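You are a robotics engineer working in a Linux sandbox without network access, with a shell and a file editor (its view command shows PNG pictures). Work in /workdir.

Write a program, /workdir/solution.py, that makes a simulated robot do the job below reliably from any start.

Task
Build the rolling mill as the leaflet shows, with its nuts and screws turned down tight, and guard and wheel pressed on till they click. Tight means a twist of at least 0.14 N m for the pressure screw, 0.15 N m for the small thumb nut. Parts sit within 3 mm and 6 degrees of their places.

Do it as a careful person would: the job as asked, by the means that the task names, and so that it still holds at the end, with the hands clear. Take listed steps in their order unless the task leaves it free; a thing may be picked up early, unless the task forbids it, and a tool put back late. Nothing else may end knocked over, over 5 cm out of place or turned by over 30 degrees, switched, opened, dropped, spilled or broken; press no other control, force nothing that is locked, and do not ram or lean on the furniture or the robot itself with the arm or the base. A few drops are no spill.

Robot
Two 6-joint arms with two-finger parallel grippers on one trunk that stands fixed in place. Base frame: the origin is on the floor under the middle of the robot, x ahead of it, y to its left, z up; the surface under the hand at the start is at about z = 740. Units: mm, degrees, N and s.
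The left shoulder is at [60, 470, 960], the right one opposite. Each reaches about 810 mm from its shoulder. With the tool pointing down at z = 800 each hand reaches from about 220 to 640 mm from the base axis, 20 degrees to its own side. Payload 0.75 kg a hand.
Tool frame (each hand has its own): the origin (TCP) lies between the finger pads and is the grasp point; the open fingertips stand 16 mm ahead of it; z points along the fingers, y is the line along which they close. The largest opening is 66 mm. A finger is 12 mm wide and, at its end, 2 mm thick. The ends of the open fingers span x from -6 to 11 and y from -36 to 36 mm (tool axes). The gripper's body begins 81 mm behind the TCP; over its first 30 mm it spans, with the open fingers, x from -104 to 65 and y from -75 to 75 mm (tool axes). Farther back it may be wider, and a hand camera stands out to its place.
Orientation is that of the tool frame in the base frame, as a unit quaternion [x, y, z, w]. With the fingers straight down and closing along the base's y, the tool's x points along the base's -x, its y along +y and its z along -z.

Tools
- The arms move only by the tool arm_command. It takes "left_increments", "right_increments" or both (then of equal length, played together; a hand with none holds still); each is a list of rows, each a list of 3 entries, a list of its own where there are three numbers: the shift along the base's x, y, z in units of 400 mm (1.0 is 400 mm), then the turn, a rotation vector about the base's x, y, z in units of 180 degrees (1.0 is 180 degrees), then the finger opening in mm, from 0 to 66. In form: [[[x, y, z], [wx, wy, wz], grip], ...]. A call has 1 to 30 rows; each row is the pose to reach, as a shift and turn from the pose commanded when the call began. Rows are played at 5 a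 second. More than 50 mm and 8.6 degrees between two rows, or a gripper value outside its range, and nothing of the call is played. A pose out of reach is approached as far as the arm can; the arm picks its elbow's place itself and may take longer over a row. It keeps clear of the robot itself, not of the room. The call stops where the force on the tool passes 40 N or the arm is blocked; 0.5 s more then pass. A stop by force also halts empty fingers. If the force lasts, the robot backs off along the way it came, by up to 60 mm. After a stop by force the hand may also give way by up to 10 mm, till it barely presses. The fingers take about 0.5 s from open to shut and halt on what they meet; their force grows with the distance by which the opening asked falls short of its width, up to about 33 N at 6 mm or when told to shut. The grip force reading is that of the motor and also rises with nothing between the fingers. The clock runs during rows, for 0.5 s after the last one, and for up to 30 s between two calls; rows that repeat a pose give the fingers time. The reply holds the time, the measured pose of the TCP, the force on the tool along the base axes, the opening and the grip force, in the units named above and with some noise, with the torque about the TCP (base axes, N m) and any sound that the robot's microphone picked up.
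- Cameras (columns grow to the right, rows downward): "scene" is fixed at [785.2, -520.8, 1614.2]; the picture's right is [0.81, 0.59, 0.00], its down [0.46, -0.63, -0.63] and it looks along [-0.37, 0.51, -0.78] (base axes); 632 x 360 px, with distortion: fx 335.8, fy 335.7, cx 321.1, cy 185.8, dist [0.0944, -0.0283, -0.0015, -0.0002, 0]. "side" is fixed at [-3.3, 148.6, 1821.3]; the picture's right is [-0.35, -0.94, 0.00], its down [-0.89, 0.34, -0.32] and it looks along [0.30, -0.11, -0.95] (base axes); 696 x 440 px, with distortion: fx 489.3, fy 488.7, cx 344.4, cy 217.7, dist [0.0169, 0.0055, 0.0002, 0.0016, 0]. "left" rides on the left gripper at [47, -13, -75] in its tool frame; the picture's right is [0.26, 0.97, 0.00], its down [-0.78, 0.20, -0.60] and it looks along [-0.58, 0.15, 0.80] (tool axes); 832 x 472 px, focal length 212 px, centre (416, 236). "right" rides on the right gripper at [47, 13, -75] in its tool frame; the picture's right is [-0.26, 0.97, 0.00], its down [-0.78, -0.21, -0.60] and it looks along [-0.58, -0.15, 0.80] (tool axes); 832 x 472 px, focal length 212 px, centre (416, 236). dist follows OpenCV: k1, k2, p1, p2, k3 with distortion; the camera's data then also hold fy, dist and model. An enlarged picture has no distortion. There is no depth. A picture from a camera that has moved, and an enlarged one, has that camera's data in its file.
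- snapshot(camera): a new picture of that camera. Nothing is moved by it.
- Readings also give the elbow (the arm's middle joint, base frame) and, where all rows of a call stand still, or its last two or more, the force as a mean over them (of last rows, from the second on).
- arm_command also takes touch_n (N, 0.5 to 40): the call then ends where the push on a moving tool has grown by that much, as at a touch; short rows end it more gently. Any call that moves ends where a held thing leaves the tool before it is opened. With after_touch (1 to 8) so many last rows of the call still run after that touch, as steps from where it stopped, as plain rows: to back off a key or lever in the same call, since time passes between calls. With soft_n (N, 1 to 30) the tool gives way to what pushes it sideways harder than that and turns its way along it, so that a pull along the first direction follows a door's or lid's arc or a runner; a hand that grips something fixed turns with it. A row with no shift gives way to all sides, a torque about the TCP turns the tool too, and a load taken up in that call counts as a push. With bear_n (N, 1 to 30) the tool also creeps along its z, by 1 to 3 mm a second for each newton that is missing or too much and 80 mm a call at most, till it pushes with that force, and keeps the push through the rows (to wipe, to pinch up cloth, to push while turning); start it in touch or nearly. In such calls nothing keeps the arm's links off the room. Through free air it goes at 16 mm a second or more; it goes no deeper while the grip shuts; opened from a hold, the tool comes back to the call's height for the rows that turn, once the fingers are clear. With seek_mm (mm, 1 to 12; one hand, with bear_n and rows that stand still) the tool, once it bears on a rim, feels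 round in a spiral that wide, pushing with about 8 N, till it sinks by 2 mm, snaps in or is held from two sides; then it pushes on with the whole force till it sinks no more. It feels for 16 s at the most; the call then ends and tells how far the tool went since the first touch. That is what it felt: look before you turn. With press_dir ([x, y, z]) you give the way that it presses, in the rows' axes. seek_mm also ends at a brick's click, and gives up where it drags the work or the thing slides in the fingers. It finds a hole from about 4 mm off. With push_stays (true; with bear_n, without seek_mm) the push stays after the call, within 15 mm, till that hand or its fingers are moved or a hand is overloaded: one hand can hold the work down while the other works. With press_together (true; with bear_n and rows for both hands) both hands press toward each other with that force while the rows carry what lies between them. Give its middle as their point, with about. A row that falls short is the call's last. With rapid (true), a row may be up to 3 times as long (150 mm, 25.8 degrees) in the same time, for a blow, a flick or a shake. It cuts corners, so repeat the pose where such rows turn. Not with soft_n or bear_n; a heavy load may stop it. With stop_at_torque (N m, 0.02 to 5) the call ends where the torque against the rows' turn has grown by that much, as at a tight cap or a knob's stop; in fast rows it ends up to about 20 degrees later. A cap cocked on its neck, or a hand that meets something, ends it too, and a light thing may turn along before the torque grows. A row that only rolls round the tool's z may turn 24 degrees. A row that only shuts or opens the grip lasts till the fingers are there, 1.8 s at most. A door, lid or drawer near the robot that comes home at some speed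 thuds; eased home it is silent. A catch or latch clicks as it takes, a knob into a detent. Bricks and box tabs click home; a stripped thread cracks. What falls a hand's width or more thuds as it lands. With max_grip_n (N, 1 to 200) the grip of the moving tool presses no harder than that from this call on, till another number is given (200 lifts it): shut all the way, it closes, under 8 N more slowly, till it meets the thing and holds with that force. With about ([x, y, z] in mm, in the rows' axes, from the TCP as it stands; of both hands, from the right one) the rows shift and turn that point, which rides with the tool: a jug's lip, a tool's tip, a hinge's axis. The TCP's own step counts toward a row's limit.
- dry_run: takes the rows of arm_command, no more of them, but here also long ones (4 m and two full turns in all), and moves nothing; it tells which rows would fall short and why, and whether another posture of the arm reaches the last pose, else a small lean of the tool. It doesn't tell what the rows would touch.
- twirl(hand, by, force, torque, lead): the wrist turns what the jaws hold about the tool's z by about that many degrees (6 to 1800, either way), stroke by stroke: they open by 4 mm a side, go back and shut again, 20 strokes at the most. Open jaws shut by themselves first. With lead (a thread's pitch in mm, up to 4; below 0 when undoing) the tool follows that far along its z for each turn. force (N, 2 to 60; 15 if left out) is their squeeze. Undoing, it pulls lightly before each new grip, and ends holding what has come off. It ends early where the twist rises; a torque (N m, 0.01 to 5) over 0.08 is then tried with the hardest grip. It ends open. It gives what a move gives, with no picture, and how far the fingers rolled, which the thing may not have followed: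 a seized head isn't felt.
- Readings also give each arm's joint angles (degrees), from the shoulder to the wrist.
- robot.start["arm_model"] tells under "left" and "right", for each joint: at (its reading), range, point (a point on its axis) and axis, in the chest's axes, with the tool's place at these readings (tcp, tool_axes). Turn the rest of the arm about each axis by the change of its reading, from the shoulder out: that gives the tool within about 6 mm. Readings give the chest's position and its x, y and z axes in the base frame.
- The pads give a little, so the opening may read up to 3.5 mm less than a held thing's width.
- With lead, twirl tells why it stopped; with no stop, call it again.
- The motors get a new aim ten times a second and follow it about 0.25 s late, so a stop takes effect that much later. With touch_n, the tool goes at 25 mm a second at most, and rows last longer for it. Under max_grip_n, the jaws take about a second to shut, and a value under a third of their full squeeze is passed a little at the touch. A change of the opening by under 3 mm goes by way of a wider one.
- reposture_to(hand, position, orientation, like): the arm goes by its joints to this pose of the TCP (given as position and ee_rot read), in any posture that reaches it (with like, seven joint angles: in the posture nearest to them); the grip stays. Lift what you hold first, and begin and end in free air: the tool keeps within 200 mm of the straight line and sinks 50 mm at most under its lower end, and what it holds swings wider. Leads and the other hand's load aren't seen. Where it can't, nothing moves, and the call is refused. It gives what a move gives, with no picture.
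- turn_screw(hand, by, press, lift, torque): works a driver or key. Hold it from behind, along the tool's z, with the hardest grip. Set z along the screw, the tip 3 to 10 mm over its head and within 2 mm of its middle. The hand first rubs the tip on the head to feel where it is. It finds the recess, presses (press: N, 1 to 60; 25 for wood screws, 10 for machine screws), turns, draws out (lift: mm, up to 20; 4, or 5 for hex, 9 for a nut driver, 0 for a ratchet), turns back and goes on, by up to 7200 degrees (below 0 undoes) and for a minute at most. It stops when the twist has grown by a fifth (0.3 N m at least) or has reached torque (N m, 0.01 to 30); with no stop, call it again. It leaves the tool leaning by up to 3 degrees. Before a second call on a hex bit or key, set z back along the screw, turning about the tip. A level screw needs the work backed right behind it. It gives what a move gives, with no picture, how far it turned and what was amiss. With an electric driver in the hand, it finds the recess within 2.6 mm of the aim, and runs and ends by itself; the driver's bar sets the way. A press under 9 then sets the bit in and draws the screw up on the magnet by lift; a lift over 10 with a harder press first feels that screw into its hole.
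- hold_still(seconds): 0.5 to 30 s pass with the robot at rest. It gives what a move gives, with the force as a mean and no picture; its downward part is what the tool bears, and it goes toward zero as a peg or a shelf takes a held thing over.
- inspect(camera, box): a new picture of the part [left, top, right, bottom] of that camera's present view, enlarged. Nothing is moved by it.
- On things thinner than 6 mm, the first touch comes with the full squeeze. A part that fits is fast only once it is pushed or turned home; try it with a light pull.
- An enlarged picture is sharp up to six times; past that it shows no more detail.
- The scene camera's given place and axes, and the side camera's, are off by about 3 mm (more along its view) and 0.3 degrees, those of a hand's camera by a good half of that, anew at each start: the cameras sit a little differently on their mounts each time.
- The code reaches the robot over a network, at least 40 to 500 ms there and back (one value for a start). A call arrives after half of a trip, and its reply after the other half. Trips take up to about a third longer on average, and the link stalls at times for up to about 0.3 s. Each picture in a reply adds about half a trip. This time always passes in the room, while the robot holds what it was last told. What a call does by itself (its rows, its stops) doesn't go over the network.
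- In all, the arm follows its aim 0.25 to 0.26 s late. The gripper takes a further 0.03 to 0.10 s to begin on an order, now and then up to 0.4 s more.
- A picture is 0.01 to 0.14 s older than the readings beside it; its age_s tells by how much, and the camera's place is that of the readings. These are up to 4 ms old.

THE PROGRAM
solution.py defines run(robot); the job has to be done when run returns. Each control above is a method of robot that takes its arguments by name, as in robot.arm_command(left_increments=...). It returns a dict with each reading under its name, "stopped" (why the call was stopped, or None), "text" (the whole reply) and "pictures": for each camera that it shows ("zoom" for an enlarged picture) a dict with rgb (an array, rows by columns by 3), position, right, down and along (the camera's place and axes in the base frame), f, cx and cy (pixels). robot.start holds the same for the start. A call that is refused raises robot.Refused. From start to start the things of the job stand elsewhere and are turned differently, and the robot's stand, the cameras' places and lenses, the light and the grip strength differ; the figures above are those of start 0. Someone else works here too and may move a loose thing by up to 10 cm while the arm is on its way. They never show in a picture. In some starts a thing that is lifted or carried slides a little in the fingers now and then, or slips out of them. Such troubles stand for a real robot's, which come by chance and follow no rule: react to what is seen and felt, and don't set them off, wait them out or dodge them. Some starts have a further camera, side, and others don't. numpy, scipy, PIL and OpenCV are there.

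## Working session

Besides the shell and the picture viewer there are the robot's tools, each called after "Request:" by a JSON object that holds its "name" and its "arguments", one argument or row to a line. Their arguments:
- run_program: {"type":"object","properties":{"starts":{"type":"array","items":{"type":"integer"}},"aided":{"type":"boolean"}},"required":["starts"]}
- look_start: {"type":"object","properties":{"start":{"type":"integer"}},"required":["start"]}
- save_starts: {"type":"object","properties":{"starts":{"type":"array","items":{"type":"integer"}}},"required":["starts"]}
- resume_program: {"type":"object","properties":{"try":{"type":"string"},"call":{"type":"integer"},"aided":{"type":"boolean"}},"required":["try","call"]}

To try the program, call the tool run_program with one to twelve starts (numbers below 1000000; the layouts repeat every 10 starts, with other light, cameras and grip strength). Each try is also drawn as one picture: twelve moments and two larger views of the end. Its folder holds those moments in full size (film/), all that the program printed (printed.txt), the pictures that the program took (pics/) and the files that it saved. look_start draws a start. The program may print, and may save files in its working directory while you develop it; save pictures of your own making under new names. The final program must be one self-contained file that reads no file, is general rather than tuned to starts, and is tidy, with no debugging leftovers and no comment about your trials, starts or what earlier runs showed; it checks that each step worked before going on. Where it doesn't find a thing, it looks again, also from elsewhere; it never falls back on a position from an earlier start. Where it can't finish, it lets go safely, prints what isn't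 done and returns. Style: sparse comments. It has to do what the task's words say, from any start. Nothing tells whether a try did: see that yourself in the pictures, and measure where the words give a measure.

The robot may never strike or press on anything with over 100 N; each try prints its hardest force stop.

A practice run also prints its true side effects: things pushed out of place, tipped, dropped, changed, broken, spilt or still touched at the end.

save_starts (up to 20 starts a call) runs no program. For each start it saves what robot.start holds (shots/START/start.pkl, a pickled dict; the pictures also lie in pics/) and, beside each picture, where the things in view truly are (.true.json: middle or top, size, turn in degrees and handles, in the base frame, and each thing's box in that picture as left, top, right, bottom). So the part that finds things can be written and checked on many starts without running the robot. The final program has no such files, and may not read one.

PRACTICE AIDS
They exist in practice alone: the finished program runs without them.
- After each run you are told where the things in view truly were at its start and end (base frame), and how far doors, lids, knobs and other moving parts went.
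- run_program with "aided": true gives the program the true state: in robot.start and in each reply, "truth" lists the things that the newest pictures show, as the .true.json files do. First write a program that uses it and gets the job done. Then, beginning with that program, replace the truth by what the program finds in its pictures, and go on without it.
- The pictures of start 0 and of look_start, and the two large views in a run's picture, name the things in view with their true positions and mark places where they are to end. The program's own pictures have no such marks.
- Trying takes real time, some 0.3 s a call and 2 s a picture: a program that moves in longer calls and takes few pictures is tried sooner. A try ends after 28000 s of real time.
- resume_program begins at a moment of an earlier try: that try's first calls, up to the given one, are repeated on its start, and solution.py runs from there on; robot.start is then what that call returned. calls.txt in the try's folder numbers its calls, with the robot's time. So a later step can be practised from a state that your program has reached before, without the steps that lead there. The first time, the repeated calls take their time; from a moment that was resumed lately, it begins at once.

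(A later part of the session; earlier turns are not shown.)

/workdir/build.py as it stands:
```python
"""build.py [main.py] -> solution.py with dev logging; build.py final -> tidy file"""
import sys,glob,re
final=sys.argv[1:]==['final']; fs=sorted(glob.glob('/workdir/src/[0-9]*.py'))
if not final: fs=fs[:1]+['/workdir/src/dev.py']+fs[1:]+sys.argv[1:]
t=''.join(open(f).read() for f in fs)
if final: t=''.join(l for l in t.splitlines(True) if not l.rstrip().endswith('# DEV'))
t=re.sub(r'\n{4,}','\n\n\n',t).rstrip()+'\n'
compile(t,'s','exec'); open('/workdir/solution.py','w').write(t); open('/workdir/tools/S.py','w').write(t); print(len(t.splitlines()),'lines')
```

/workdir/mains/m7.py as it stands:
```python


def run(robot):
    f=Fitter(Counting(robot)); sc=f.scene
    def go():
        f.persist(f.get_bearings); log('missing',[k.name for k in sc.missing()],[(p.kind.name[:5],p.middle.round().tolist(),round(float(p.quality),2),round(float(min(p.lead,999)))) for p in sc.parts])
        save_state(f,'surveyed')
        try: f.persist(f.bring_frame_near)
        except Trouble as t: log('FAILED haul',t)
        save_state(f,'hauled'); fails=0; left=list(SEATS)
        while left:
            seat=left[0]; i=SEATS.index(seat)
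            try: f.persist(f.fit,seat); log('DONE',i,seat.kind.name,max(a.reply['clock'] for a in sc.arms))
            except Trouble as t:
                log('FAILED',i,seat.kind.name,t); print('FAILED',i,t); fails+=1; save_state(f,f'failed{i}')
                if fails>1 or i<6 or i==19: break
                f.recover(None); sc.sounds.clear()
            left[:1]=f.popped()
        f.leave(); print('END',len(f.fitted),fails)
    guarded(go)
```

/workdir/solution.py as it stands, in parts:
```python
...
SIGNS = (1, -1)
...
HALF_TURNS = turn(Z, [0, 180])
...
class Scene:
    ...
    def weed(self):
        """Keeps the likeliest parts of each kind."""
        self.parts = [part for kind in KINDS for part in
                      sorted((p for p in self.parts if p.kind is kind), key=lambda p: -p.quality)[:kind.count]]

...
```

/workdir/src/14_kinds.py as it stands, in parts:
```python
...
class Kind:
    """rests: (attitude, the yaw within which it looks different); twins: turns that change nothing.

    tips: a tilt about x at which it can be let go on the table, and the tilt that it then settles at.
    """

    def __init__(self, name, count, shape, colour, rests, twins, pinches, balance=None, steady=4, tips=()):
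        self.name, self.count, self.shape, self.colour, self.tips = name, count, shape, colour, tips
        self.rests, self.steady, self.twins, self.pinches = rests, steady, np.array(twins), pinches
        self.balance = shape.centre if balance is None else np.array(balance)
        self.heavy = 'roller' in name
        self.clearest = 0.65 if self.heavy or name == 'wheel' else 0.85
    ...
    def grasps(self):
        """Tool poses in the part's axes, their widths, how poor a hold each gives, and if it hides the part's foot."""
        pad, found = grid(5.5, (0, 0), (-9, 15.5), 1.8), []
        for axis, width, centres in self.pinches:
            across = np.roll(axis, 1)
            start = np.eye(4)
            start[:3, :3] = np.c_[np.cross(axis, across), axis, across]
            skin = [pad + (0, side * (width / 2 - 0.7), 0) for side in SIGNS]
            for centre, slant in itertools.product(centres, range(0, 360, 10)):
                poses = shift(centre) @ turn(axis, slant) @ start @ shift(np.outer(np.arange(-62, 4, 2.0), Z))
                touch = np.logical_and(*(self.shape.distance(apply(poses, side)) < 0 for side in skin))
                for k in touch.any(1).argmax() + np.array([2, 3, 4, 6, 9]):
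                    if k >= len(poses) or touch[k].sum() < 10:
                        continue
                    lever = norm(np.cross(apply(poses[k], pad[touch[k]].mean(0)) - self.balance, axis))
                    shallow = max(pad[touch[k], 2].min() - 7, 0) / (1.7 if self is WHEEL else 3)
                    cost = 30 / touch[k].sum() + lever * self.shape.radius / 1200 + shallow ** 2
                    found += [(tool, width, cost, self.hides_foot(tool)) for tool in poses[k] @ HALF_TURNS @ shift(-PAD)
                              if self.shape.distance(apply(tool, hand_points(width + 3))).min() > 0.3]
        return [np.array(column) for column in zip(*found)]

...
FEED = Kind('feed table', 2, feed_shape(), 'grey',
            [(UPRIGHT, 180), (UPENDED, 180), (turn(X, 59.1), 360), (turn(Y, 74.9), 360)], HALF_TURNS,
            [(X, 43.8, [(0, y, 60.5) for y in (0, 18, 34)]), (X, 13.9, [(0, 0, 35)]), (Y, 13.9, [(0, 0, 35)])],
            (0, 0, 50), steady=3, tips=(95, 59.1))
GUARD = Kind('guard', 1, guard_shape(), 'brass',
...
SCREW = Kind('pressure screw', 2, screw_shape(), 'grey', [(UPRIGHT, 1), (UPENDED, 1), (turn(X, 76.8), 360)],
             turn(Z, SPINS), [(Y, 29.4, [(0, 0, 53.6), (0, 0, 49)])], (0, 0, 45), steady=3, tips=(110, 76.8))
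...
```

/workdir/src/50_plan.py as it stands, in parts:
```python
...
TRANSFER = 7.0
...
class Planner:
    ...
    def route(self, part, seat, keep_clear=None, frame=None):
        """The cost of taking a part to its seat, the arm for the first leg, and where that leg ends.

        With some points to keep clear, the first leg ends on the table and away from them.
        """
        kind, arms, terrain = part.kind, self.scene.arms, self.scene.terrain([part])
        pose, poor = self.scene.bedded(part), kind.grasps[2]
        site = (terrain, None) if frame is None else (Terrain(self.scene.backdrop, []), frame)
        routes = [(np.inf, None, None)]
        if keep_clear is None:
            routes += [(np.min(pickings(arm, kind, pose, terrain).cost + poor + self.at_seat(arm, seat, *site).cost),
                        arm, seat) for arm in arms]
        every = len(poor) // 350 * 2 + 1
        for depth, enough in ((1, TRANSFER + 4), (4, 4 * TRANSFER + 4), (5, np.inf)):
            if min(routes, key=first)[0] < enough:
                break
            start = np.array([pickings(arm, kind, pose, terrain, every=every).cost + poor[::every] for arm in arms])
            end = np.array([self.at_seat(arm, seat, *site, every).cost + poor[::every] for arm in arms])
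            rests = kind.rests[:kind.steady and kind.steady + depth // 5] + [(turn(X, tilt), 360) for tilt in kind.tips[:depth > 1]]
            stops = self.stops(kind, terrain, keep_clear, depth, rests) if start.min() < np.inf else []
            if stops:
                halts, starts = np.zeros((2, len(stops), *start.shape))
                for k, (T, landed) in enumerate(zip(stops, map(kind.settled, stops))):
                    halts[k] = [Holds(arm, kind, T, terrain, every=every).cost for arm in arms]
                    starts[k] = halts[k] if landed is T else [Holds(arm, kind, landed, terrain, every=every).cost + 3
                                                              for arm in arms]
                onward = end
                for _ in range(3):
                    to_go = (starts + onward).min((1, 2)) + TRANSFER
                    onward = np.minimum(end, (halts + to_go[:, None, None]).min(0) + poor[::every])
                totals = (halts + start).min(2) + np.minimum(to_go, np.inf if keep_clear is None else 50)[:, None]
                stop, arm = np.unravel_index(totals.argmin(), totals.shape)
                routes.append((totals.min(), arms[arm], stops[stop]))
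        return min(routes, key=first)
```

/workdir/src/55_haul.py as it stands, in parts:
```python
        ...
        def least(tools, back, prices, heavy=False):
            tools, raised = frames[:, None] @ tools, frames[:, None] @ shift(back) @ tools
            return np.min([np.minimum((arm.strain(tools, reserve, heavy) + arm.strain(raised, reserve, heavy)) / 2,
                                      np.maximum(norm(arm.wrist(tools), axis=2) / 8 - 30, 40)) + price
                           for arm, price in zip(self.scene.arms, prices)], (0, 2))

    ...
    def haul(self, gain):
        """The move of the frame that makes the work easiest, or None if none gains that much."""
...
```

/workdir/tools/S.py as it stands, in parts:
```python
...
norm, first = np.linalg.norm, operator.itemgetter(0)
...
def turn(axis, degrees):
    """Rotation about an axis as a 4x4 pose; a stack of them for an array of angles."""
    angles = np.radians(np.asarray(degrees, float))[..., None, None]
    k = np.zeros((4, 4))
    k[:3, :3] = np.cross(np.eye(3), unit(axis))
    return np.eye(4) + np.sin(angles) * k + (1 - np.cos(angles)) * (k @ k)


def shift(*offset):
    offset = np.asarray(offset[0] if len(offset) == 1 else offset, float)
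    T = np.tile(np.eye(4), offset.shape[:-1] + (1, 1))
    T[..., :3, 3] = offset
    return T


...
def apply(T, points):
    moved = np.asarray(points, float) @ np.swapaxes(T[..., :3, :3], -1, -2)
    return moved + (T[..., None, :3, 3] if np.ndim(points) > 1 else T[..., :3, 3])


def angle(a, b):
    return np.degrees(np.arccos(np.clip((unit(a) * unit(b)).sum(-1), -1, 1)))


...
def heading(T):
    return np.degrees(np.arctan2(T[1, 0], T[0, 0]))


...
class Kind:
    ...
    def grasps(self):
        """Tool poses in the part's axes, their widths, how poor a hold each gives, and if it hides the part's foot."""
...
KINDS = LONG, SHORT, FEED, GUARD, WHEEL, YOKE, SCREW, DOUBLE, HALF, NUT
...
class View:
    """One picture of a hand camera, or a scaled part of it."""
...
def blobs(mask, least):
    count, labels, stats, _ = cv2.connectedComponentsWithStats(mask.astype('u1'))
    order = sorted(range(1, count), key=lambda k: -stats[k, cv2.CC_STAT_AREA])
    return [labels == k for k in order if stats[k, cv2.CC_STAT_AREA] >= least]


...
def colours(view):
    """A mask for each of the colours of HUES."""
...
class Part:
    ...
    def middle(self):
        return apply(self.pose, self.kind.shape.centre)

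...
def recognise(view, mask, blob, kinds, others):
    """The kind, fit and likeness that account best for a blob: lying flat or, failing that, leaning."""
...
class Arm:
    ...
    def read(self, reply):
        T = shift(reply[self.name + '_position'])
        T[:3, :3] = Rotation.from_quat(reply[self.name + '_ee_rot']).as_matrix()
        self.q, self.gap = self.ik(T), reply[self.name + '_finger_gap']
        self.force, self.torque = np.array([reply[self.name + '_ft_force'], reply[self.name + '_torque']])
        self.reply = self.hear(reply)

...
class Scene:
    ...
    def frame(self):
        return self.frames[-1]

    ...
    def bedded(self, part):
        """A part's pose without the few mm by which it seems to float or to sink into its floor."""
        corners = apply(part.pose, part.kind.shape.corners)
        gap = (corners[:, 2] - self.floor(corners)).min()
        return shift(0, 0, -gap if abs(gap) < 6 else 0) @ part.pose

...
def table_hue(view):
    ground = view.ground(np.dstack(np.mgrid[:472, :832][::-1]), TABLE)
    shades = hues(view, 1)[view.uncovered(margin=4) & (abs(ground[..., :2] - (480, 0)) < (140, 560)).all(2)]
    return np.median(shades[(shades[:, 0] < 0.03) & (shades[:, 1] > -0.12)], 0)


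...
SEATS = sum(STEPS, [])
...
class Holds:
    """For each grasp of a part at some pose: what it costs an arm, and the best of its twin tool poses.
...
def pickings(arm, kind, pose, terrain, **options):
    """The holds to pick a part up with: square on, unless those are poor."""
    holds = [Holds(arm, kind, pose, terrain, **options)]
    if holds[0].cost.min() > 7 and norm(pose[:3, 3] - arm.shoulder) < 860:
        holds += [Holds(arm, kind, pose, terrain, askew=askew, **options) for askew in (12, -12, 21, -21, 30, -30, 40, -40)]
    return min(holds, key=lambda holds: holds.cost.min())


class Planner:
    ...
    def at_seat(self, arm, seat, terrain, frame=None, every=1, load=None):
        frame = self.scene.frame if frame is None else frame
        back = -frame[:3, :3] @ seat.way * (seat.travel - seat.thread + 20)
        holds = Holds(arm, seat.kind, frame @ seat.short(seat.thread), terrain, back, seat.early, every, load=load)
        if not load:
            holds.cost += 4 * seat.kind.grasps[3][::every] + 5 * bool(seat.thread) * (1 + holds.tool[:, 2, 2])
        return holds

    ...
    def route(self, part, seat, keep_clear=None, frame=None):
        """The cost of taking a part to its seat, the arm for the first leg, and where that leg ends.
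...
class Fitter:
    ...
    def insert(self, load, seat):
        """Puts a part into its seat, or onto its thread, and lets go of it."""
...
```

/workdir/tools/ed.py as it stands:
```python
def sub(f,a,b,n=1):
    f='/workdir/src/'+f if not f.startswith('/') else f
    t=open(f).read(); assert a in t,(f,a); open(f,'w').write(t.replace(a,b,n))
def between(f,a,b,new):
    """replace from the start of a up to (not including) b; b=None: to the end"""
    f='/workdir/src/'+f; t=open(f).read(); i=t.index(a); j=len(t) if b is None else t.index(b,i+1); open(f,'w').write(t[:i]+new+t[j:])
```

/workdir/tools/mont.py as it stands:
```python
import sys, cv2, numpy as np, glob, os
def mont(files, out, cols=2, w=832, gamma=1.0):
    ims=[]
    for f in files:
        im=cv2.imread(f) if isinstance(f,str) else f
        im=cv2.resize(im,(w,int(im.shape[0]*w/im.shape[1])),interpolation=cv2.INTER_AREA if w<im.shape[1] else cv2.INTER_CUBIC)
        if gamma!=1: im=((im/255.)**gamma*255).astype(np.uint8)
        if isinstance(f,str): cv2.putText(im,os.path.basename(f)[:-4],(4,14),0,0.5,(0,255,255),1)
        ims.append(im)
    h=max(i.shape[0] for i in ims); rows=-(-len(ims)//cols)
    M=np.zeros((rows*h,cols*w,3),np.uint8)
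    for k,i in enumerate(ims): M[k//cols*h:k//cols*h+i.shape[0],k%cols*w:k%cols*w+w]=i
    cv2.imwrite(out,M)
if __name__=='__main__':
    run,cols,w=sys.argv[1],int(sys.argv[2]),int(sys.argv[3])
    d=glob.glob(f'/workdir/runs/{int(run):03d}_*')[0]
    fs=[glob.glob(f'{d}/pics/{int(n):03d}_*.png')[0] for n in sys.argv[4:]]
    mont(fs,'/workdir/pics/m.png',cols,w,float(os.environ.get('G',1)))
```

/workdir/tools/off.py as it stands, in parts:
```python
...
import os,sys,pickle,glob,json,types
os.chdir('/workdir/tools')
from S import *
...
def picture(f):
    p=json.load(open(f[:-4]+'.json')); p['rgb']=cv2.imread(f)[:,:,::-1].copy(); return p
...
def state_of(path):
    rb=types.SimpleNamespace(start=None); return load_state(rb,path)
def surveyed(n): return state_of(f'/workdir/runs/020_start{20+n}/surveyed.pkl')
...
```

```bash
cd /workdir && python3 - <<'E'
import sys; sys.path.insert(0,'/workdir/tools')
from ed import *
sub('14_kinds.py','''(Y, 13.9, [(0, 0, 35)])],
            (0, 0, 50)''','''(Y, 13.9, [(0, 0, 35)]),
             (Z, 10.5, [(20.6, y, 60.55) for y in (0, 22, -22)])],
            (0, 0, 50)''')
E
python3 build.py mains/m7.py; ls runs/047_start73/*.pkl; cat > /tmp/t5.py <<'E'
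import sys,time; sys.path.insert(0,'/workdir/tools')
from off import *
np.set_printoptions(precision=1,suppress=True,linewidth=160)
f=state_of('/workdir/runs/047_start73/hauled.pkl'); sc=f.scene
g=FEED.grasps; print('grasps',len(g[0]),[(w,(g[1]==w).sum(),g[2][g[1]==w].min().round(1),np.median(g[2][g[1]==w]).round(1)) for w in np.unique(g[1])])
arm=sc.arms[1]; arm.errors[:]=0
view=View(picture('/workdir/runs/048_start83/pics/728_zoom.png'),arm)
arm.table_hue=table_hue(View(picture('/workdir/runs/048_start83/pics/725_right.png'),arm)) if 0 else arm.table_hue
mask=colours(view)['grey']; blob=blobs(mask,500)[0]
kind,fit,q=recognise(view,mask,blob,[FEED],[]); print(q,apply(fit.pose,FEED.shape.centre),fit.pose[:3,:3])
pose=shift(np.array([639,-232,764])-apply(fit.pose,FEED.shape.centre))@fit.pose
print('lowest',apply(pose,FEED.shape.corners)[:,2].min(), 'boards',[(T[:2,3],heading(T)) for s,T in sc.boards])
part=[p for p in sc.parts if p.kind is FEED and p.middle[1]<-150][0]; part.pose=pose
sc.parts=[p for p in sc.parts if not(p.kind is SCREW and norm(p.middle-part.middle)<80)]
print([(p.kind.name,p.middle) for p in sc.parts if norm(p.middle-part.middle)<150])
pickle.dump(pose,open('/tmp/feedpose.pkl','wb'))
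terrain=sc.terrain([part])
for askew in (0,12,-12,21,-21,30,-30):
    h=Holds(arm,FEED,sc.bedded(part),terrain,askew=askew)
    print(askew,[(w,(h.cost+g[2])[g[1]==w].min().round(1)) for w in np.unique(g[1])])
t=time.time(); r=f.planner.route(part,SEATS[9]); print(SEATS[9].kind.name,r[0],r[1] and r[1].name,time.time()-t, r[2] if r[2] is None or r[2] is SEATS[9] else r[2][:3])
E
python3 /tmp/t5.py
```

```text
2767 lines
runs/047_start73/end.pkl
runs/047_start73/failed18.pkl
runs/047_start73/failed19.pkl
runs/047_start73/hauled.pkl
runs/047_start73/surveyed.pkl
runs/047_start73/trace.pkl
grasps 1960 [(np.float64(10.5), np.int64(628), np.float64(2.3), np.float64(3.7)), (np.float64(13.9), np.int64(352), np.float64(1.1), np.float64(2.3)), (np.float64(43.8), np.int64(980), np.float64(0.9), np.float64(2.3))]
0.6969141486403531 [ 643.8 -232.1  763.5] [[ 0.1 -0.8  0.6]
 [ 0.3  0.6  0.7]
 [-1.   0.   0.3]]
lowest 747.5332505164505 boards [(array([528.9, 258.6]), np.float64(0.16914451184009954)), (array([ 525.6, -266.1]), np.float64(0.21952840217471692))]
[('feed table', array([ 639., -232.,  764.])), ('wheel', array([ 617.2, -356.8,  794.7])), ('nut', array([ 538.9, -327. ,  754.5]))]
0 [(np.float64(10.5), np.float64(2.9)), (np.float64(13.9), np.float64(inf)), (np.float64(43.8), np.float64(inf))]
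12 [(np.float64(10.5), np.float64(inf)), (np.float64(13.9), np.float64(inf)), (np.float64(43.8), np.float64(inf))]
-12 [(np.float64(10.5), np.float64(inf)), (np.float64(13.9), np.float64(inf)), (np.float64(43.8), np.float64(inf))]
21 [(np.float64(10.5), np.float64(inf)), (np.float64(13.9), np.float64(inf)), (np.float64(43.8), np.float64(inf))]
-21 [(np.float64(10.5), np.float64(inf)), (np.float64(13.9), np.float64(inf)), (np.float64(43.8), np.float64(inf))]
30 [(np.float64(10.5), np.float64(inf)), (np.float64(13.9), np.float64(inf)), (np.float64(43.8), np.float64(inf))]
-30 [(np.float64(10.5), np.float64(inf)), (np.float64(13.9), np.float64(15.0)), (np.float64(43.8), np.float64(inf))]
feed table inf None 19.082990407943726 None
```

```bash
cd /workdir && cat > /tmp/t6.py <<'E'
exec(open('/tmp/t5.py').read().split("for askew in")[0])
pose=sc.bedded(part); poor=g[2]
h=Holds(arm,FEED,pose,terrain); ok=np.flatnonzero(h.cost<np.inf); print('feasible',len(ok),ok, h.cost[ok], [angle(h.tool[k][:3,2],-Z).round() for k in ok])
print(g[0][ok][:,:3,2])
for every in (11,3):
    print(every,[ (pickings(a,FEED,pose,terrain,every=every).cost<np.inf).sum() for a in sc.arms],[(f.planner.at_seat(a,SEATS[9],terrain,None,every).cost<np.inf).sum() for a in sc.arms])
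for r,(rest,yaws) in enumerate(FEED.rests+[(turn(X,95),360)]):
    stops=f.planner.stops(FEED,terrain,None,1,[(rest,yaws)])
    c=[Holds(arm,FEED,T,terrain).cost[ok].min() for T in stops[::3]]
    print(r,len(stops),np.sort(c)[:6])
E
python3 /tmp/t6.py | tail -32
```

```text
 [ 0.8 -0.6  0. ]
 [ 0.8 -0.6  0. ]
 [ 0.8 -0.6  0. ]
 [ 0.8 -0.6  0. ]
 [ 0.9 -0.5  0. ]
 [ 0.9 -0.5  0. ]
 [ 0.9 -0.5  0. ]
 [ 0.9 -0.5  0. ]
 [ 0.9 -0.5  0. ]
 [ 0.9 -0.5  0. ]
 [ 0.9 -0.3  0. ]
 [ 0.9 -0.3  0. ]
 [ 0.9 -0.3  0. ]
 [ 0.9 -0.3  0. ]
 [ 0.9 -0.3  0. ]
 [ 0.9 -0.3  0. ]
 [ 0.9 -0.3  0. ]
 [ 0.9 -0.3  0. ]
 [ 1.  -0.2  0. ]
 [ 1.  -0.2  0. ]
 [ 1.  -0.2  0. ]
 [ 1.  -0.2  0. ]
 [ 1.  -0.2  0. ]
 [ 1.  -0.2  0. ]
 [ 1.  -0.2  0. ]]
11 [np.int64(0), np.int64(18)] [np.int64(0), np.int64(0)]
3 [np.int64(0), np.int64(71)] [np.int64(0), np.int64(1)]
0 31 [inf inf inf inf inf inf]
1 42 [inf inf inf inf inf inf]
2 84 [0.  0.1 0.7 0.8 1.  1.3]
3 84 [0.  0.1 0.1 0.1 0.2 0.4]
4 84 [0.  0.1 0.2 0.3 0.7 1.5]
```

```bash
cd /workdir && grep -n "every" src/*.py | cut -c1-190; cat > /tmp/t7.py <<'E'
import sys,time; sys.path.insert(0,'/workdir/tools')
from off import *
print([(k.name,len(k.grasps[2])) for k in KINDS])
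for name in ('047_start73/hauled','046_start70/hauled','047_start71/hauled','046_start72/hauled'):
    f=state_of(f'/workdir/runs/{name}.pkl'); sc=f.scene
    print(name,sc.frame[:2,3].round(),round(heading(sc.frame)),[[(int((c<np.inf).sum()),round(float(c.min()),1)) for c in (f.planner.at_seat(a,SEATS[k],sc.terrain()).cost for a in sc.arms)] for k in (8,9)])
E
python3 /tmp/t7.py
```

```text
src/50_plan.py:76:    def __init__(self, arm, kind, pose, terrain, back=40 * Z, early=0, every=1, near=None, load=None, askew=0):
src/50_plan.py:77:        grasps, widths = (column[::every] for column in kind.grasps[:2])
src/50_plan.py:126:    def at_seat(self, arm, seat, terrain, frame=None, every=1, load=None):
src/50_plan.py:129:        holds = Holds(arm, seat.kind, frame @ seat.short(seat.thread), terrain, back, seat.early, every, load=load)
src/50_plan.py:131:            holds.cost += 4 * seat.kind.grasps[3][::every] + 5 * bool(seat.thread) * (1 + holds.tool[:, 2, 2])
src/50_plan.py:178:        every = len(poor) // 350 * 2 + 1
src/50_plan.py:182:            start = np.array([pickings(arm, kind, pose, terrain, every=every).cost + poor[::every] for arm in arms])
src/50_plan.py:183:            end = np.array([self.at_seat(arm, seat, *site, every).cost + poor[::every] for arm in arms])
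src/50_plan.py:189:                    halts[k] = [Holds(arm, kind, T, terrain, every=every).cost for arm in arms]
src/50_plan.py:190:                    starts[k] = halts[k] if landed is T else [Holds(arm, kind, landed, terrain, every=every).cost + 3
src/50_plan.py:195:                    onward = np.minimum(end, (halts + to_go[:, None, None]).min(0) + poor[::every])
[('long roller', 296), ('short roller', 298), ('feed table', 1960), ('guard', 2140), ('wheel', 290), ('yoke', 1538), ('pressure screw', 712), ('double bearing', 1560), ('half bearing', 1104), ('nut', 720)]
047_start73/hauled [391. -11.] 99 [[(189, 0.2), (192, 0.1)], [(0, inf), (6, 6.2)]]
046_start70/hauled [396. 100.] 177 [[(55, 4.0), (293, 0.0)], [(326, 0.1), (0, inf)]]
047_start71/hauled [360.   0.] -108 [[(6, 5.4), (28, 4.6)], [(146, 0.3), (155, 0.3)]]
046_start72/hauled [363.  24.] -87 [[(27, 4.1), (0, inf)], [(159, 0.2), (162, 0.1)]]
```

```bash
cd /workdir && python3 - <<'E'
import sys; sys.path.insert(0,'/workdir/tools')
from ed import *
sub('50_plan.py','back=40 * Z, early=0, every=1, near=None','back=40 * Z, early=0, some=..., near=None')
sub('50_plan.py','(column[::every] for column','(column[some] for column')
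sub('50_plan.py','def at_seat(self, arm, seat, terrain, frame=None, every=1, load=None):','def at_seat(self, arm, seat, terrain, frame=None, load=None):')
sub('50_plan.py','terrain, back, seat.early, every, load=load)','terrain, back, seat.early, load=load)')
sub('50_plan.py','4 * seat.kind.grasps[3][::every] +','4 * seat.kind.grasps[3] +')
between('50_plan.py','''        routes = [(np.inf, None, None)]
        if keep_clear is None:''','''                onward = end
''','''        start = np.array([pickings(arm, kind, pose, terrain).cost + poor for arm in arms])
        end = np.array([self.at_seat(arm, seat, *site).cost + poor for arm in arms])
        routes = [(np.inf, None, None)]
        if keep_clear is None:
            routes += zip((start + end - poor).min(1), arms, [seat] * 2)
        some = np.union1d(np.arange(0, len(poor), len(poor) // 350 * 2 + 1), np.argsort(np.r_[start, end])[:, :6])
        start, end, poor = start[:, some], end[:, some], poor[some]
        for depth, enough in ((1, TRANSFER + 4), (4, 4 * TRANSFER + 4), (5, np.inf)):
            if min(routes, key=first)[0] < enough or start.min() == np.inf:
                break
            rests = kind.rests[:kind.steady and kind.steady + depth // 5]
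            rests += [(turn(X, tilt), 360) for tilt in kind.tips[:depth > 1]]
            if stops := self.stops(kind, terrain, keep_clear, depth, rests):
                halts, starts = np.zeros((2, len(stops), *start.shape))
                for k, (T, landed) in enumerate(zip(stops, map(kind.settled, stops))):
                    halts[k] = [Holds(arm, kind, T, terrain, some=some).cost for arm in arms]
                    starts[k] = halts[k] if landed is T else [Holds(arm, kind, landed, terrain, some=some).cost + 3
                                                              for arm in arms]
''')
sub('50_plan.py','.min(0) + poor[::every])','.min(0) + poor)')
E
python3 build.py mains/m7.py; python3 tools/lint.py; sed -n '/def route/,$p' src/50_plan.py; grep -n "at_seat" src/*.py | cut -c1-170; python3 /tmp/t5.py | tail -5
```

```text
2767 lines
attribute? holds items 2712
    def route(self, part, seat, keep_clear=None, frame=None):
        """The cost of taking a part to its seat, the arm for the first leg, and where that leg ends.

        With some points to keep clear, the first leg ends on the table and away from them.
        """
        kind, arms, terrain = part.kind, self.scene.arms, self.scene.terrain([part])
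        pose, poor = self.scene.bedded(part), kind.grasps[2]
        site = (terrain, None) if frame is None else (Terrain(self.scene.backdrop, []), frame)
        start = np.array([pickings(arm, kind, pose, terrain).cost + poor for arm in arms])
        end = np.array([self.at_seat(arm, seat, *site).cost + poor for arm in arms])
        routes = [(np.inf, None, None)]
        if keep_clear is None:
            routes += zip((start + end - poor).min(1), arms, [seat] * 2)
        some = np.union1d(np.arange(0, len(poor), len(poor) // 350 * 2 + 1), np.argsort(np.r_[start, end])[:, :6])
        start, end, poor = start[:, some], end[:, some], poor[some]
        for depth, enough in ((1, TRANSFER + 4), (4, 4 * TRANSFER + 4), (5, np.inf)):
            if min(routes, key=first)[0] < enough or start.min() == np.inf:
                break
            rests = kind.rests[:kind.steady and kind.steady + depth // 5]
            rests += [(turn(X, tilt), 360) for tilt in kind.tips[:depth > 1]]
            if stops := self.stops(kind, terrain, keep_clear, depth, rests):
                halts, starts = np.zeros((2, len(stops), *start.shape))
                for k, (T, landed) in enumerate(zip(stops, map(kind.settled, stops))):
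                    halts[k] = [Holds(arm, kind, T, terrain, some=some).cost for arm in arms]
                    starts[k] = halts[k] if landed is T else [Holds(arm, kind, landed, terrain, some=some).cost + 3
                                                              for arm in arms]
                onward = end
                for _ in range(3):
                    to_go = (starts + onward).min((1, 2)) + TRANSFER
                    onward = np.minimum(end, (halts + to_go[:, None, None]).min(0) + poor)
                totals = (halts + start).min(2) + np.minimum(to_go, np.inf if keep_clear is None else 50)[:, None]
                stop, arm = np.unravel_index(totals.argmin(), totals.shape)
                routes.append((totals.min(), arms[arm], stops[stop]))
        return min(routes, key=first)
src/50_plan.py:126:    def at_seat(self, arm, seat, terrain, frame=None, load=None):
src/50_plan.py:175:        end = np.array([self.at_seat(arm, seat, *site).cost + poor for arm in arms])
src/60_work.py:241:            holds = self.planner.at_seat(arm, seat, terrain, load=load)
src/60_work.py:419:                return self.pick(arm, part, planner.at_seat(arm, seat, terrain).cost)
30 [(np.float64(10.5), np.float64(inf)), (np.float64(13.9), np.float64(inf)), (np.float64(43.8), np.float64(inf))]
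-30 [(np.float64(10.5), np.float64(inf)), (np.float64(13.9), np.float64(15.0)), (np.float64(43.8), np.float64(inf))]
feed table 19.49745767052677 right 1.2687084674835205 [[  -0.9    0.3   -0.4  428.1]
 [  -0.5   -0.4    0.7 -522.4]
 [   0.     0.9    0.5  746. ]]
```

```bash
cd /workdir && python3 - <<'E'
import sys; sys.path.insert(0,'/workdir/tools')
from ed import *
sub('14_kinds.py','''(Z, 10.5, [(20.6, y, 60.55) for y in (0, 22, -22)])],''','''(Z, 10.5, [(20.6, y, 60.55) for y in (0, 22, -22)], 8)],''')
sub('14_kinds.py','for axis, width, centres in self.pinches:','for axis, width, centres, *surcharge in self.pinches:')
sub('14_kinds.py','/ 1200 + shallow ** 2','/ 1200 + shallow ** 2 + sum(surcharge)')
sub('14_kinds.py','''    tips: a tilt about x''','''    pinches: (closing axis, width, points between the pads, and a surcharge for a hold of last resort).
    tips: a tilt about x''')
sub('50_plan.py',"some = np.union1d(np.arange(0, len(poor), len(poor) // 350 * 2 + 1),","some = np.union1d(np.arange(0, len(poor), min(len(poor) // 350 * 2 + 1, 9)),")
E
python3 build.py mains/m7.py; python3 tools/lint.py; (python3 /tmp/t5.py | tail -3) & cd tools; timeout 250 python3 mock.py 047_start73/hauled "[0,2,3,8,9,10,11,13,17,19]" 2>&1 | cut -c1-120 | tr '\n' ';'; wait; awk 'length>125' ../src/*.py | grep -v DEV
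```

```text
2768 lines
attribute? holds items 2713
feed table 27.49745767052677 right 1.2954332828521729 [[  -0.9    0.3   -0.4  428.1]
 [  -0.5   -0.4    0.7 -522.4]
 [   0.     0.9    0.5  746. ]]
route half bearing 4.5 left seat 0;done 0 31;route long roller 7.7 left seat 31.3;done 2 74;route double bearing 1.0 left seat 74.5;done 3 105;route feed table 1.4 left seat 105.1;done 8 136;route feed table 8.8 right seat 0;done 9 171;route guard 3.9 right seat 171.4;done 10 220;route yoke 1.7 right seat 219.5;done 11 251;route nut 1.2 right seat 251.0;done 13 280;route pressure screw 1.1 left seat 141.8;done 17 311;route wheel 5.6 right seat 285.0;done 19 357;        cost = 5 * (footing < 10).sum(1) + 25 * (footing == 0).sum(1) + least(SEATS[-1].pose @ PUSHES[WHEEL][::3], 30 * X, (0, 0))
    for a, b, (tilt, z), spin in itertools.product(SIGNS, SIGNS, ((38, 62), (50, 62), (62, 62), (52, 78), (64, 78)), HALF_TURNS):
    print(*[f'{x:.2f}' if isinstance(x, (float, np.floating)) else re.sub(r'\s+', ' ', str(x)) for x in a], file=_LOG[0], flush=True)
    TRACE.append((arm.name, arm.reply['clock'], n, arm.q.copy(), arm.aim.copy(), arm.want.copy(), arm.slack.copy(), arm.force, arm.gap))
    if 'out of reach' in arm.reply['text']: log('SHORT', arm.name, arm.reply['clock'], arm.reply['text'].split('out of reach')[1][:200])
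        for x, y in view.edges(sh, T, [o for o in others if o[1] is not T])[1]: cv2.circle(im, (int(x * 16), int(y * 16)), 13, colour, -1, cv2.LINE_AA, 4)
    keep(name, dict(arms=[{k: v for k, v in a.__dict__.items() if k not in ('robot', 'reply', 'sounds')} for a in sc.arms], frames=sc.frames, sightings=sc.sightings,
                    parts=[(KINDS.index(p.kind), p.pose, p.quality, p.seat, p.spread) for p in sc.parts], leads=[p.lead for p in sc.parts], boards=[(BOARDS.index(s), T) for s, T in sc.boards],
                    ncalls=getattr(f.robot, 'ncalls', 0), backdrop=sc.backdrop, inland=sc.inland, busy=sc.busy and sc.arms.index(sc.busy), decoys=sc.decoys,
    f = Fitter(types.SimpleNamespace(start=pickle.load(open('/workdir/shots/0/start.pkl', 'rb')))); sc = f.scene; f.robot = sc.robot = robot
        p = Part(KINDS[k], T, q, types.SimpleNamespace(pose=shift(400, 0, 1050))); p.seat, p.spread = seat, spread; p.quality = 2 if seat is not None else q; sc.parts.append(p)
        log('EXC', ' | '.join(l.strip() for l in traceback.format_exc().splitlines()[-7:] if '^^' not in l and '~~' not in l)); print(traceback.format_exc()[-200:])
```

```bash
cd /workdir && cat tools/R; tools/R 047_start73/surveyed "
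arm=sc.arms[1]; part=min((p for p in sc.parts if p.kind is FEED), key=lambda p:p.middle[1]); w=FEED.grasps[1]
for rest,pen in ((3,100.*(w==10.5)),(2,100.*(w!=10.5)),(3,100.*(w!=10.5)),(2,100.*(w!=10.5))):
    terrain=sc.terrain([part]); start=pickings(arm,FEED,sc.bedded(part),terrain).cost+FEED.grasps[2]+pen
    stops=f.planner.stops(FEED,terrain,None,1,[FEED.rests[rest]])[::2]
    costs=[(start+Holds(arm,FEED,T,terrain).cost).min() for T in stops]; T=stops[int(np.argmin(costs))]
    print('leg',rest,round(min(costs),1),T[:3,3].round())
    try:
        load=f.pick(arm,part,Holds(arm,FEED,T,terrain).cost+pen); print('width',load.width,'gap',arm.gap)
        f.set_down(load,T); print('down',step_between(T,part.pose,FEED.shape.centre).round(1),part in sc.parts)
    except Trouble as t:
        print('trouble',t); f.recover()
    part=min((p for p in sc.parts if p.kind is FEED), key=lambda p:p.middle[1])
"; tail -22 solution.py
```

```text
#!/bin/bash
# R STATEPATH 'python statements using f, sc' : builds a resume program
cat > /workdir/mains/r.py <<EOT


def run(robot):
    f=load_state(Counting(robot),'/workdir/runs/$1.pkl'); sc=f.scene
    def go():
$(echo "$2" | sed 's/^/        /')
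    guarded(go)
EOT
cd /workdir; python3 build.py mains/r.py; python3 -c "
import pickle; print('resume call',pickle.load(open('/workdir/runs/$1.pkl','rb'))['ncalls'])"
2768 lines
resume call 97
    with contextlib.suppress(Trouble):
        fitter.leave()


def run(robot):
    f=load_state(Counting(robot),'/workdir/runs/047_start73/surveyed.pkl'); sc=f.scene
    def go():
        
        arm=sc.arms[1]; part=min((p for p in sc.parts if p.kind is FEED), key=lambda p:p.middle[1]); w=FEED.grasps[1]
        for rest,pen in ((3,100.*(w==10.5)),(2,100.*(w!=10.5)),(3,100.*(w!=10.5)),(2,100.*(w!=10.5))):
            terrain=sc.terrain([part]); start=pickings(arm,FEED,sc.bedded(part),terrain).cost+FEED.grasps[2]+pen
            stops=f.planner.stops(FEED,terrain,None,1,[FEED.rests[rest]])[::2]
            costs=[(start+Holds(arm,FEED,T,terrain).cost).min() for T in stops]; T=stops[int(np.argmin(costs))]
            print('leg',rest,round(min(costs),1),T[:3,3].round())
            try:
                load=f.pick(arm,part,Holds(arm,FEED,T,terrain).cost+pen); print('width',load.width,'gap',arm.gap)
                f.set_down(load,T); print('down',step_between(T,part.pose,FEED.shape.centre).round(1),part in sc.parts)
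            except Trouble as t:
                print('trouble',t); f.recover()
            part=min((p for p in sc.parts if p.kind is FEED), key=lambda p:p.middle[1])
        
    guarded(go)
```

Request:
{"name": "resume_program", "arguments": {
  "try": "047_start73",
  "call": 97
}}

```text
start 73: the program ran to its end; ended at 257 s after 87 calls; force stops 0; side effects: none; picture: runs/049_start73/film.png
truly, at the start (base frame, mm): mill frame middle [592.0, -21.0, 810.0], turned 90.0 degrees; long roller middle [559.0, 260.0, 773.0], turned 0.0 degrees; short roller middle [622.0, 274.0, 773.0], turned 0.0 degrees; half bearing middle [445.0, 124.0, 748.0], turned -179.0 degrees; double bearing middle [651.0, 162.0, 765.0], turned -168.0 degrees; half bearing middle [493.0, 330.0, 757.0], turned -90.0 degrees; feed table middle [412.0, -12.0, 773.0], turned 62.0 degrees; cheek yoke middle [632.0, -444.0, 749.0], turned 70.0 degrees; half bearing middle [396.0, 246.0, 757.0], turned 87.0 degrees; double bearing middle [348.0, 138.0, 756.0], turned 22.0 degrees; half bearing middle [421.0, 330.0, 757.0], turned -90.0 degrees; feed table middle [547.0, -246.0, 782.0], turned -21.0 degrees; cheek yoke middle [458.0, -383.0, 762.0], turned -24.0 degrees; pressure screw middle [397.0, 75.0, 770.0], turned 87.0 degrees; small thumb nut middle [389.0, -83.0, 747.0], turned -175.0 degrees; small thumb nut middle [465.0, -130.0, 749.0], turned -153.0 degrees
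truly, at the end (base frame, mm): mill frame middle [592.0, -21.0, 810.0], turned 90.0 degrees; long roller middle [559.0, 260.0, 773.0], turned 0.0 degrees; short roller middle [622.0, 274.0, 773.0], turned 0.0 degrees; half bearing middle [445.0, 124.0, 748.0], turned -179.0 degrees; double bearing middle [651.0, 162.0, 765.0], turned -168.0 degrees; half bearing middle [493.0, 330.0, 757.0], turned -90.0 degrees; feed table middle [412.0, -12.0, 773.0], turned 62.0 degrees; cheek yoke middle [632.0, -444.0, 749.0], turned 70.0 degrees; half bearing middle [396.0, 246.0, 757.0], turned 87.0 degrees; double bearing middle [348.0, 138.0, 756.0], turned 22.0 degrees; half bearing middle [421.0, 330.0, 757.0], turned -90.0 degrees; feed table middle [398.0, -486.0, 762.0], turned 120.0 degrees; cheek yoke middle [457.0, -383.0, 762.0], turned -24.0 degrees; pressure screw middle [397.0, 75.0, 770.0], turned 87.0 degrees; small thumb nut middle [389.0, -83.0, 747.0], turned -175.0 degrees; small thumb nut middle [464.0, -130.0, 749.0], turned -153.0 degrees
leg 3 inf [370. 438. 747.]
trouble there is no grasp for the feed table
leg 2 101.2 [ 378. -472.  746.]
width 43.8 gap 43.8
down [ 0.3 -0.5 -0.8 -0.3  0.2 -0.6] True
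leg 3 13.1 [ 418. -526.  747.]
width 10.5 gap 10.5
down [-86.5 150.5  46.4   0.4  -0.4  -1. ] False
leg 2 11.6 [ 426. -472.  746.]
width 10.5 gap 10.5
down [-133.4  -77.1   93.1   -2.7   -1.2   -0.9] True
```

```bash
cd /workdir && grep -n -B1 -A2 "cost = 5 \* (footing\|for a, b, (tilt, z), spin in" src/*.py | cut -c1-200
```

```text
src/55_haul.py-10-        footing = sample(self.scene.inland, apply(frames, FRAME_FEET))
src/55_haul.py:11:        cost = 5 * (footing < 10).sum(1) + 25 * (footing == 0).sum(1) + least(SEATS[-1].pose @ PUSHES[WHEEL][::3], 30 * X, (0, 0))
src/55_haul.py-12-        for seat in SEATS:
src/55_haul.py-13-            tools, poor = seat_tools(seat)
--
src/55_haul.py-85-    grips = []
src/55_haul.py:86:    for a, b, (tilt, z), spin in itertools.product(SIGNS, SIGNS, ((38, 62), (50, 62), (62, 62), (52, 78), (64, 78)), HALF_TURNS):
src/55_haul.py-87-        post = shift(a * 45.5, b * 31, z)
src/55_haul.py-88-        grips += [post @ turn(Y, a * tilt) @ DOWN @ spin, post @ turn(X, -b * tilt) @ DOWN @ turn(Z, 90) @ spin]
```

```bash
cd /workdir && python3 - <<'E'
import sys; sys.path.insert(0,'/workdir/tools')
from ed import *
sub('55_haul.py','''(footing == 0).sum(1) + least(SEATS[-1]''','''(footing == 0).sum(1)
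        cost = cost + least(SEATS[-1]''')
sub('55_haul.py','''    grips = []
    for a, b, (tilt, z), spin in itertools.product(SIGNS, SIGNS, ((38, 62), (50, 62), (62, 62), (52, 78), (64, 78)), HALF_TURNS):''','''    grips, slants = [], ((38, 62), (50, 62), (62, 62), (52, 78), (64, 78))
    for a, b, (tilt, z), spin in itertools.product(SIGNS, SIGNS, slants, HALF_TURNS):''')
E
python3 build.py mains/m7.py && python3 tools/lint.py && cat > /tmp/t8.py <<'E'
import sys,time; sys.path.insert(0,'/workdir/tools')
from off import *
f=state_of('/workdir/runs/047_start73/surveyed.pkl'); f.scene.weed(); h=f.planner.haul(5); print(h.end[:2,3],[p.kind.name for p in h.in_way])
p=h.in_way[0]; seat=next(s for s in SEATS if s.kind is p.kind); print(f.planner.route(p,seat,h.swept,h.end)[:2])
E
python3 /tmp/t8.py && cp -r src old/src_050 && python3 build.py final && python3 -m py_compile solution.py
```

```text
2769 lines
attribute? holds items 2714
[396. -11.] ['feed table', 'pressure screw', 'nut', 'nut']
(np.float64(9.551114672255707), <S.Arm object at 0x7f022f6ffcb0>)
2643 lines
```

Request:
{"name": "run_program", "arguments": {
  "starts": [85,86,87,88]
}}

```text
start 85: the program ran to its end; ended at 2047 s after 1372 calls; force stops 2, the hardest at 40 N; side effects: none; picture: runs/050_start85/film.png
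truly, at the start (base frame, mm): mill frame middle [427.0, 41.0, 810.0], turned 98.0 degrees; long roller middle [459.0, 260.0, 773.0], turned 0.0 degrees; short roller middle [522.0, 274.0, 773.0], turned 0.0 degrees; half bearing middle [277.0, -68.0, 748.0], turned -101.0 degrees; double bearing middle [475.0, 407.0, 752.0], turned 64.0 degrees; half bearing middle [393.0, 330.0, 757.0], turned -90.0 degrees; feed table middle [634.0, -247.0, 773.0], turned 8.0 degrees; cheek yoke middle [310.0, -437.0, 749.0], turned -64.0 degrees; half bearing middle [406.0, 423.0, 748.0], turned -173.0 degrees; double bearing middle [562.0, 79.0, 756.0], turned -101.0 degrees; half bearing middle [321.0, 330.0, 757.0], turned -90.0 degrees; feed table middle [423.0, -287.0, 782.0], turned 162.0 degrees; cheek yoke middle [400.0, -113.0, 749.0], turned -84.0 degrees; pressure screw middle [551.0, -98.0, 770.0], turned 50.0 degrees; small thumb nut middle [685.0, -350.0, 747.0], turned 14.0 degrees; small thumb nut middle [272.0, -119.0, 747.0], turned 1.0 degrees
truly, at the end (base frame, mm): mill frame middle [353.0, 0.0, 810.0], turned 98.0 degrees; long roller middle [351.0, 18.0, 799.0], turned -172.0 degrees; short roller middle [353.0, 5.0, 832.0], turned 8.0 degrees; half bearing middle [358.0, -33.0, 792.0], turned 98.0 degrees; double bearing middle [358.0, -34.0, 816.0], turned 98.0 degrees; half bearing middle [345.0, 57.0, 841.0], turned -82.0 degrees; feed table middle [409.0, 20.0, 789.0], turned 98.0 degrees; cheek yoke middle [357.0, -34.0, 863.0], turned -82.0 degrees; half bearing middle [345.0, 57.0, 792.0], turned -82.0 degrees; double bearing middle [345.0, 57.0, 816.0], turned -82.0 degrees; half bearing middle [357.0, -33.0, 841.0], turned 98.0 degrees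; feed table middle [294.0, 4.0, 789.0], turned 98.0 degrees; cheek yoke middle [346.0, 58.0, 863.0], turned 98.0 degrees; pressure screw middle [346.0, 58.0, 880.0], turned 89.0 degrees; small thumb nut middle [379.0, 61.0, 875.0], turned 17.0 degrees; small thumb nut middle [391.0, -29.0, 875.0], turned -149.0 degrees
The rolling mill is built.

start 86: the program ran to its end; ended at 1964 s after 1203 calls; force stops 0; side effects: none; picture: runs/050_start86/film.png
truly, at the start (base frame, mm): mill frame middle [398.0, -73.0, 810.0], turned 90.0 degrees; long roller middle [519.0, 212.0, 773.0], turned -2.0 degrees; short roller middle [583.0, 224.0, 773.0], turned -2.0 degrees; half bearing middle [411.0, 129.0, 757.0], turned 173.0 degrees; double bearing middle [407.0, 203.0, 765.0], turned -123.0 degrees; half bearing middle [456.0, 285.0, 757.0], turned -92.0 degrees; feed table middle [483.0, -261.0, 782.0], turned 47.0 degrees; cheek yoke middle [608.0, -229.0, 758.0], turned -173.0 degrees; half bearing middle [511.0, 336.0, 754.0], turned 161.0 degrees; double bearing middle [304.0, 53.0, 756.0], turned -26.0 degrees; half bearing middle [384.0, 287.0, 757.0], turned -92.0 degrees; feed table middle [565.0, -87.0, 773.0], turned -71.0 degrees; cheek yoke middle [367.0, -420.0, 758.0], turned -111.0 degrees; pressure screw middle [294.0, -347.0, 770.0], turned 147.0 degrees; small thumb nut middle [650.0, -328.0, 747.0], turned 149.0 degrees; small thumb nut middle [483.0, -417.0, 756.0], turned 92.0 degrees
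truly, at the end (base frame, mm): mill frame middle [358.0, -14.0, 810.0], turned 101.0 degrees; long roller middle [355.0, 4.0, 799.0], turned 11.0 degrees; short roller middle [357.0, -9.0, 832.0], turned 11.0 degrees; half bearing middle [348.0, 42.0, 792.0], turned -79.0 degrees; double bearing middle [347.0, 43.0, 816.0], turned -79.0 degrees; half bearing middle [364.0, -47.0, 841.0], turned 100.0 degrees; feed table middle [413.0, 9.0, 789.0], turned 101.0 degrees; cheek yoke middle [365.0, -46.0, 863.0], turned 101.0 degrees; half bearing middle [365.0, -47.0, 792.0], turned 101.0 degrees; double bearing middle [365.0, -47.0, 816.0], turned -79.0 degrees; half bearing middle [348.0, 42.0, 841.0], turned -79.0 degrees; feed table middle [299.0, -13.0, 789.0], turned -79.0 degrees; cheek yoke middle [347.0, 42.0, 863.0], turned 101.0 degrees; pressure screw middle [365.0, -46.0, 880.0], turned -172.0 degrees; small thumb nut middle [398.0, -41.0, 875.0], turned -54.0 degrees; small thumb nut middle [381.0, 49.0, 875.0], turned 154.0 degrees
Setback: the frame is not where it was.
The rolling mill is built.

start 87: the program ran to its end; ended at 2187 s after 1499 calls; force stops 0; side effects: none; picture: runs/050_start87/film.png
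truly, at the start (base frame, mm): mill frame middle [444.0, 111.0, 810.0], turned -93.0 degrees; long roller middle [459.0, 360.0, 773.0], turned 0.0 degrees; short roller middle [522.0, 374.0, 773.0], turned 0.0 degrees; half bearing middle [617.0, 447.0, 748.0], turned -79.0 degrees; double bearing middle [569.0, 240.0, 762.0], turned 22.0 degrees; half bearing middle [393.0, 430.0, 757.0], turned -90.0 degrees; feed table middle [323.0, -141.0, 782.0], turned -133.0 degrees; cheek yoke middle [442.0, -367.0, 749.0], turned -147.0 degrees; half bearing middle [314.0, 382.0, 757.0], turned 128.0 degrees; double bearing middle [395.0, 229.0, 761.0], turned -158.0 degrees; half bearing middle [321.0, 430.0, 757.0], turned -90.0 degrees; feed table middle [281.0, 72.0, 773.0], turned -161.0 degrees; cheek yoke middle [433.0, -135.0, 758.0], turned -160.0 degrees; pressure screw middle [456.0, -52.0, 779.0], turned 55.0 degrees; small thumb nut middle [298.0, -320.0, 747.0], turned 90.0 degrees; small thumb nut middle [487.0, -170.0, 756.0], turned -82.0 degrees
truly, at the end (base frame, mm): mill frame middle [401.0, 131.0, 810.0], turned -85.0 degrees; long roller middle [403.0, 113.0, 799.0], turned 5.0 degrees; short roller middle [402.0, 126.0, 832.0], turned 5.0 degrees; half bearing middle [406.0, 73.0, 792.0], turned -85.0 degrees; double bearing middle [406.0, 73.0, 816.0], turned 95.0 degrees; half bearing middle [398.0, 165.0, 841.0], turned -85.0 degrees; feed table middle [344.0, 113.0, 789.0], turned -85.0 degrees; cheek yoke middle [406.0, 73.0, 863.0], turned 95.0 degrees; half bearing middle [398.0, 165.0, 792.0], turned 95.0 degrees; double bearing middle [398.0, 165.0, 816.0], turned 95.0 degrees; half bearing middle [406.0, 74.0, 841.0], turned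 95.0 degrees; feed table middle [460.0, 124.0, 789.0], turned 95.0 degrees; cheek yoke middle [399.0, 163.0, 863.0], turned -85.0 degrees; pressure screw middle [406.0, 73.0, 880.0], turned 30.0 degrees; small thumb nut middle [372.0, 70.0, 875.0], turned -94.0 degrees; small thumb nut middle [364.0, 161.0, 875.0], turned 14.0 degrees
Setback: the double bearing is not where it was.
Setback: there is no grasp for the guard.
Setback: the yoke is not in its place.
Setback: there is no grasp for the yoke.
Setback: the yoke is not in the fingers.
Setback: the nut is not where it was.
The rolling mill is built.

start 88: the program ran to its end; ended at 2248 s after 1507 calls; force stops 2, the hardest at 46 N; side effects: none; picture: runs/050_start88/film.png
truly, at the start (base frame, mm): mill frame middle [500.0, 56.0, 810.0], turned -118.0 degrees; long roller middle [522.0, 288.0, 773.0], turned 0.0 degrees; short roller middle [585.0, 302.0, 773.0], turned 0.0 degrees; half bearing middle [345.0, 30.0, 748.0], turned -144.0 degrees; double bearing middle [534.0, 444.0, 756.0], turned -77.0 degrees; half bearing middle [456.0, 359.0, 757.0], turned -90.0 degrees; feed table middle [524.0, -113.0, 782.0], turned 109.0 degrees; cheek yoke middle [451.0, -250.0, 765.0], turned -69.0 degrees; half bearing middle [318.0, 147.0, 748.0], turned -12.0 degrees; double bearing middle [315.0, -43.0, 756.0], turned -59.0 degrees; half bearing middle [384.0, 359.0, 757.0], turned -90.0 degrees; feed table middle [571.0, -405.0, 773.0], turned -67.0 degrees; cheek yoke middle [386.0, -408.0, 749.0], turned -124.0 degrees; pressure screw middle [301.0, -235.0, 770.0], turned -166.0 degrees; small thumb nut middle [399.0, -129.0, 756.0], turned 73.0 degrees; small thumb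 nut middle [326.0, 86.0, 747.0], turned -149.0 degrees
truly, at the end (base frame, mm): mill frame middle [378.0, 79.0, 810.0], turned -89.0 degrees; long roller middle [379.0, 61.0, 799.0], turned -179.0 degrees; short roller middle [379.0, 73.0, 832.0], turned -179.0 degrees; half bearing middle [378.0, 113.0, 792.0], turned -89.0 degrees; double bearing middle [380.0, 21.0, 816.0], turned -89.0 degrees; half bearing middle [380.0, 22.0, 841.0], turned 91.0 degrees; feed table middle [320.0, 66.0, 789.0], turned 91.0 degrees; cheek yoke middle [379.0, 22.0, 863.0], turned -89.0 degrees; half bearing middle [380.0, 21.0, 792.0], turned -89.0 degrees; double bearing middle [378.0, 113.0, 816.0], turned 91.0 degrees; half bearing middle [377.0, 113.0, 841.0], turned -88.0 degrees; feed table middle [437.0, 68.0, 789.0], turned 91.0 degrees; cheek yoke middle [377.0, 112.0, 863.0], turned 92.0 degrees; pressure screw middle [377.0, 112.0, 880.0], turned 106.0 degrees; small thumb nut middle [346.0, 21.0, 875.0], turned 64.0 degrees; small thumb nut middle [414.0, 22.0, 875.0], turned 152.0 degrees
Setback: the fingers have missed the yoke.
Setback: the yoke is not where it was.
Setback: the nut rolls out of the fingers.
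Setback: the nut rolls out of the fingers.
Setback: the nut rolls out of the fingers.
The rolling mill is built.
```

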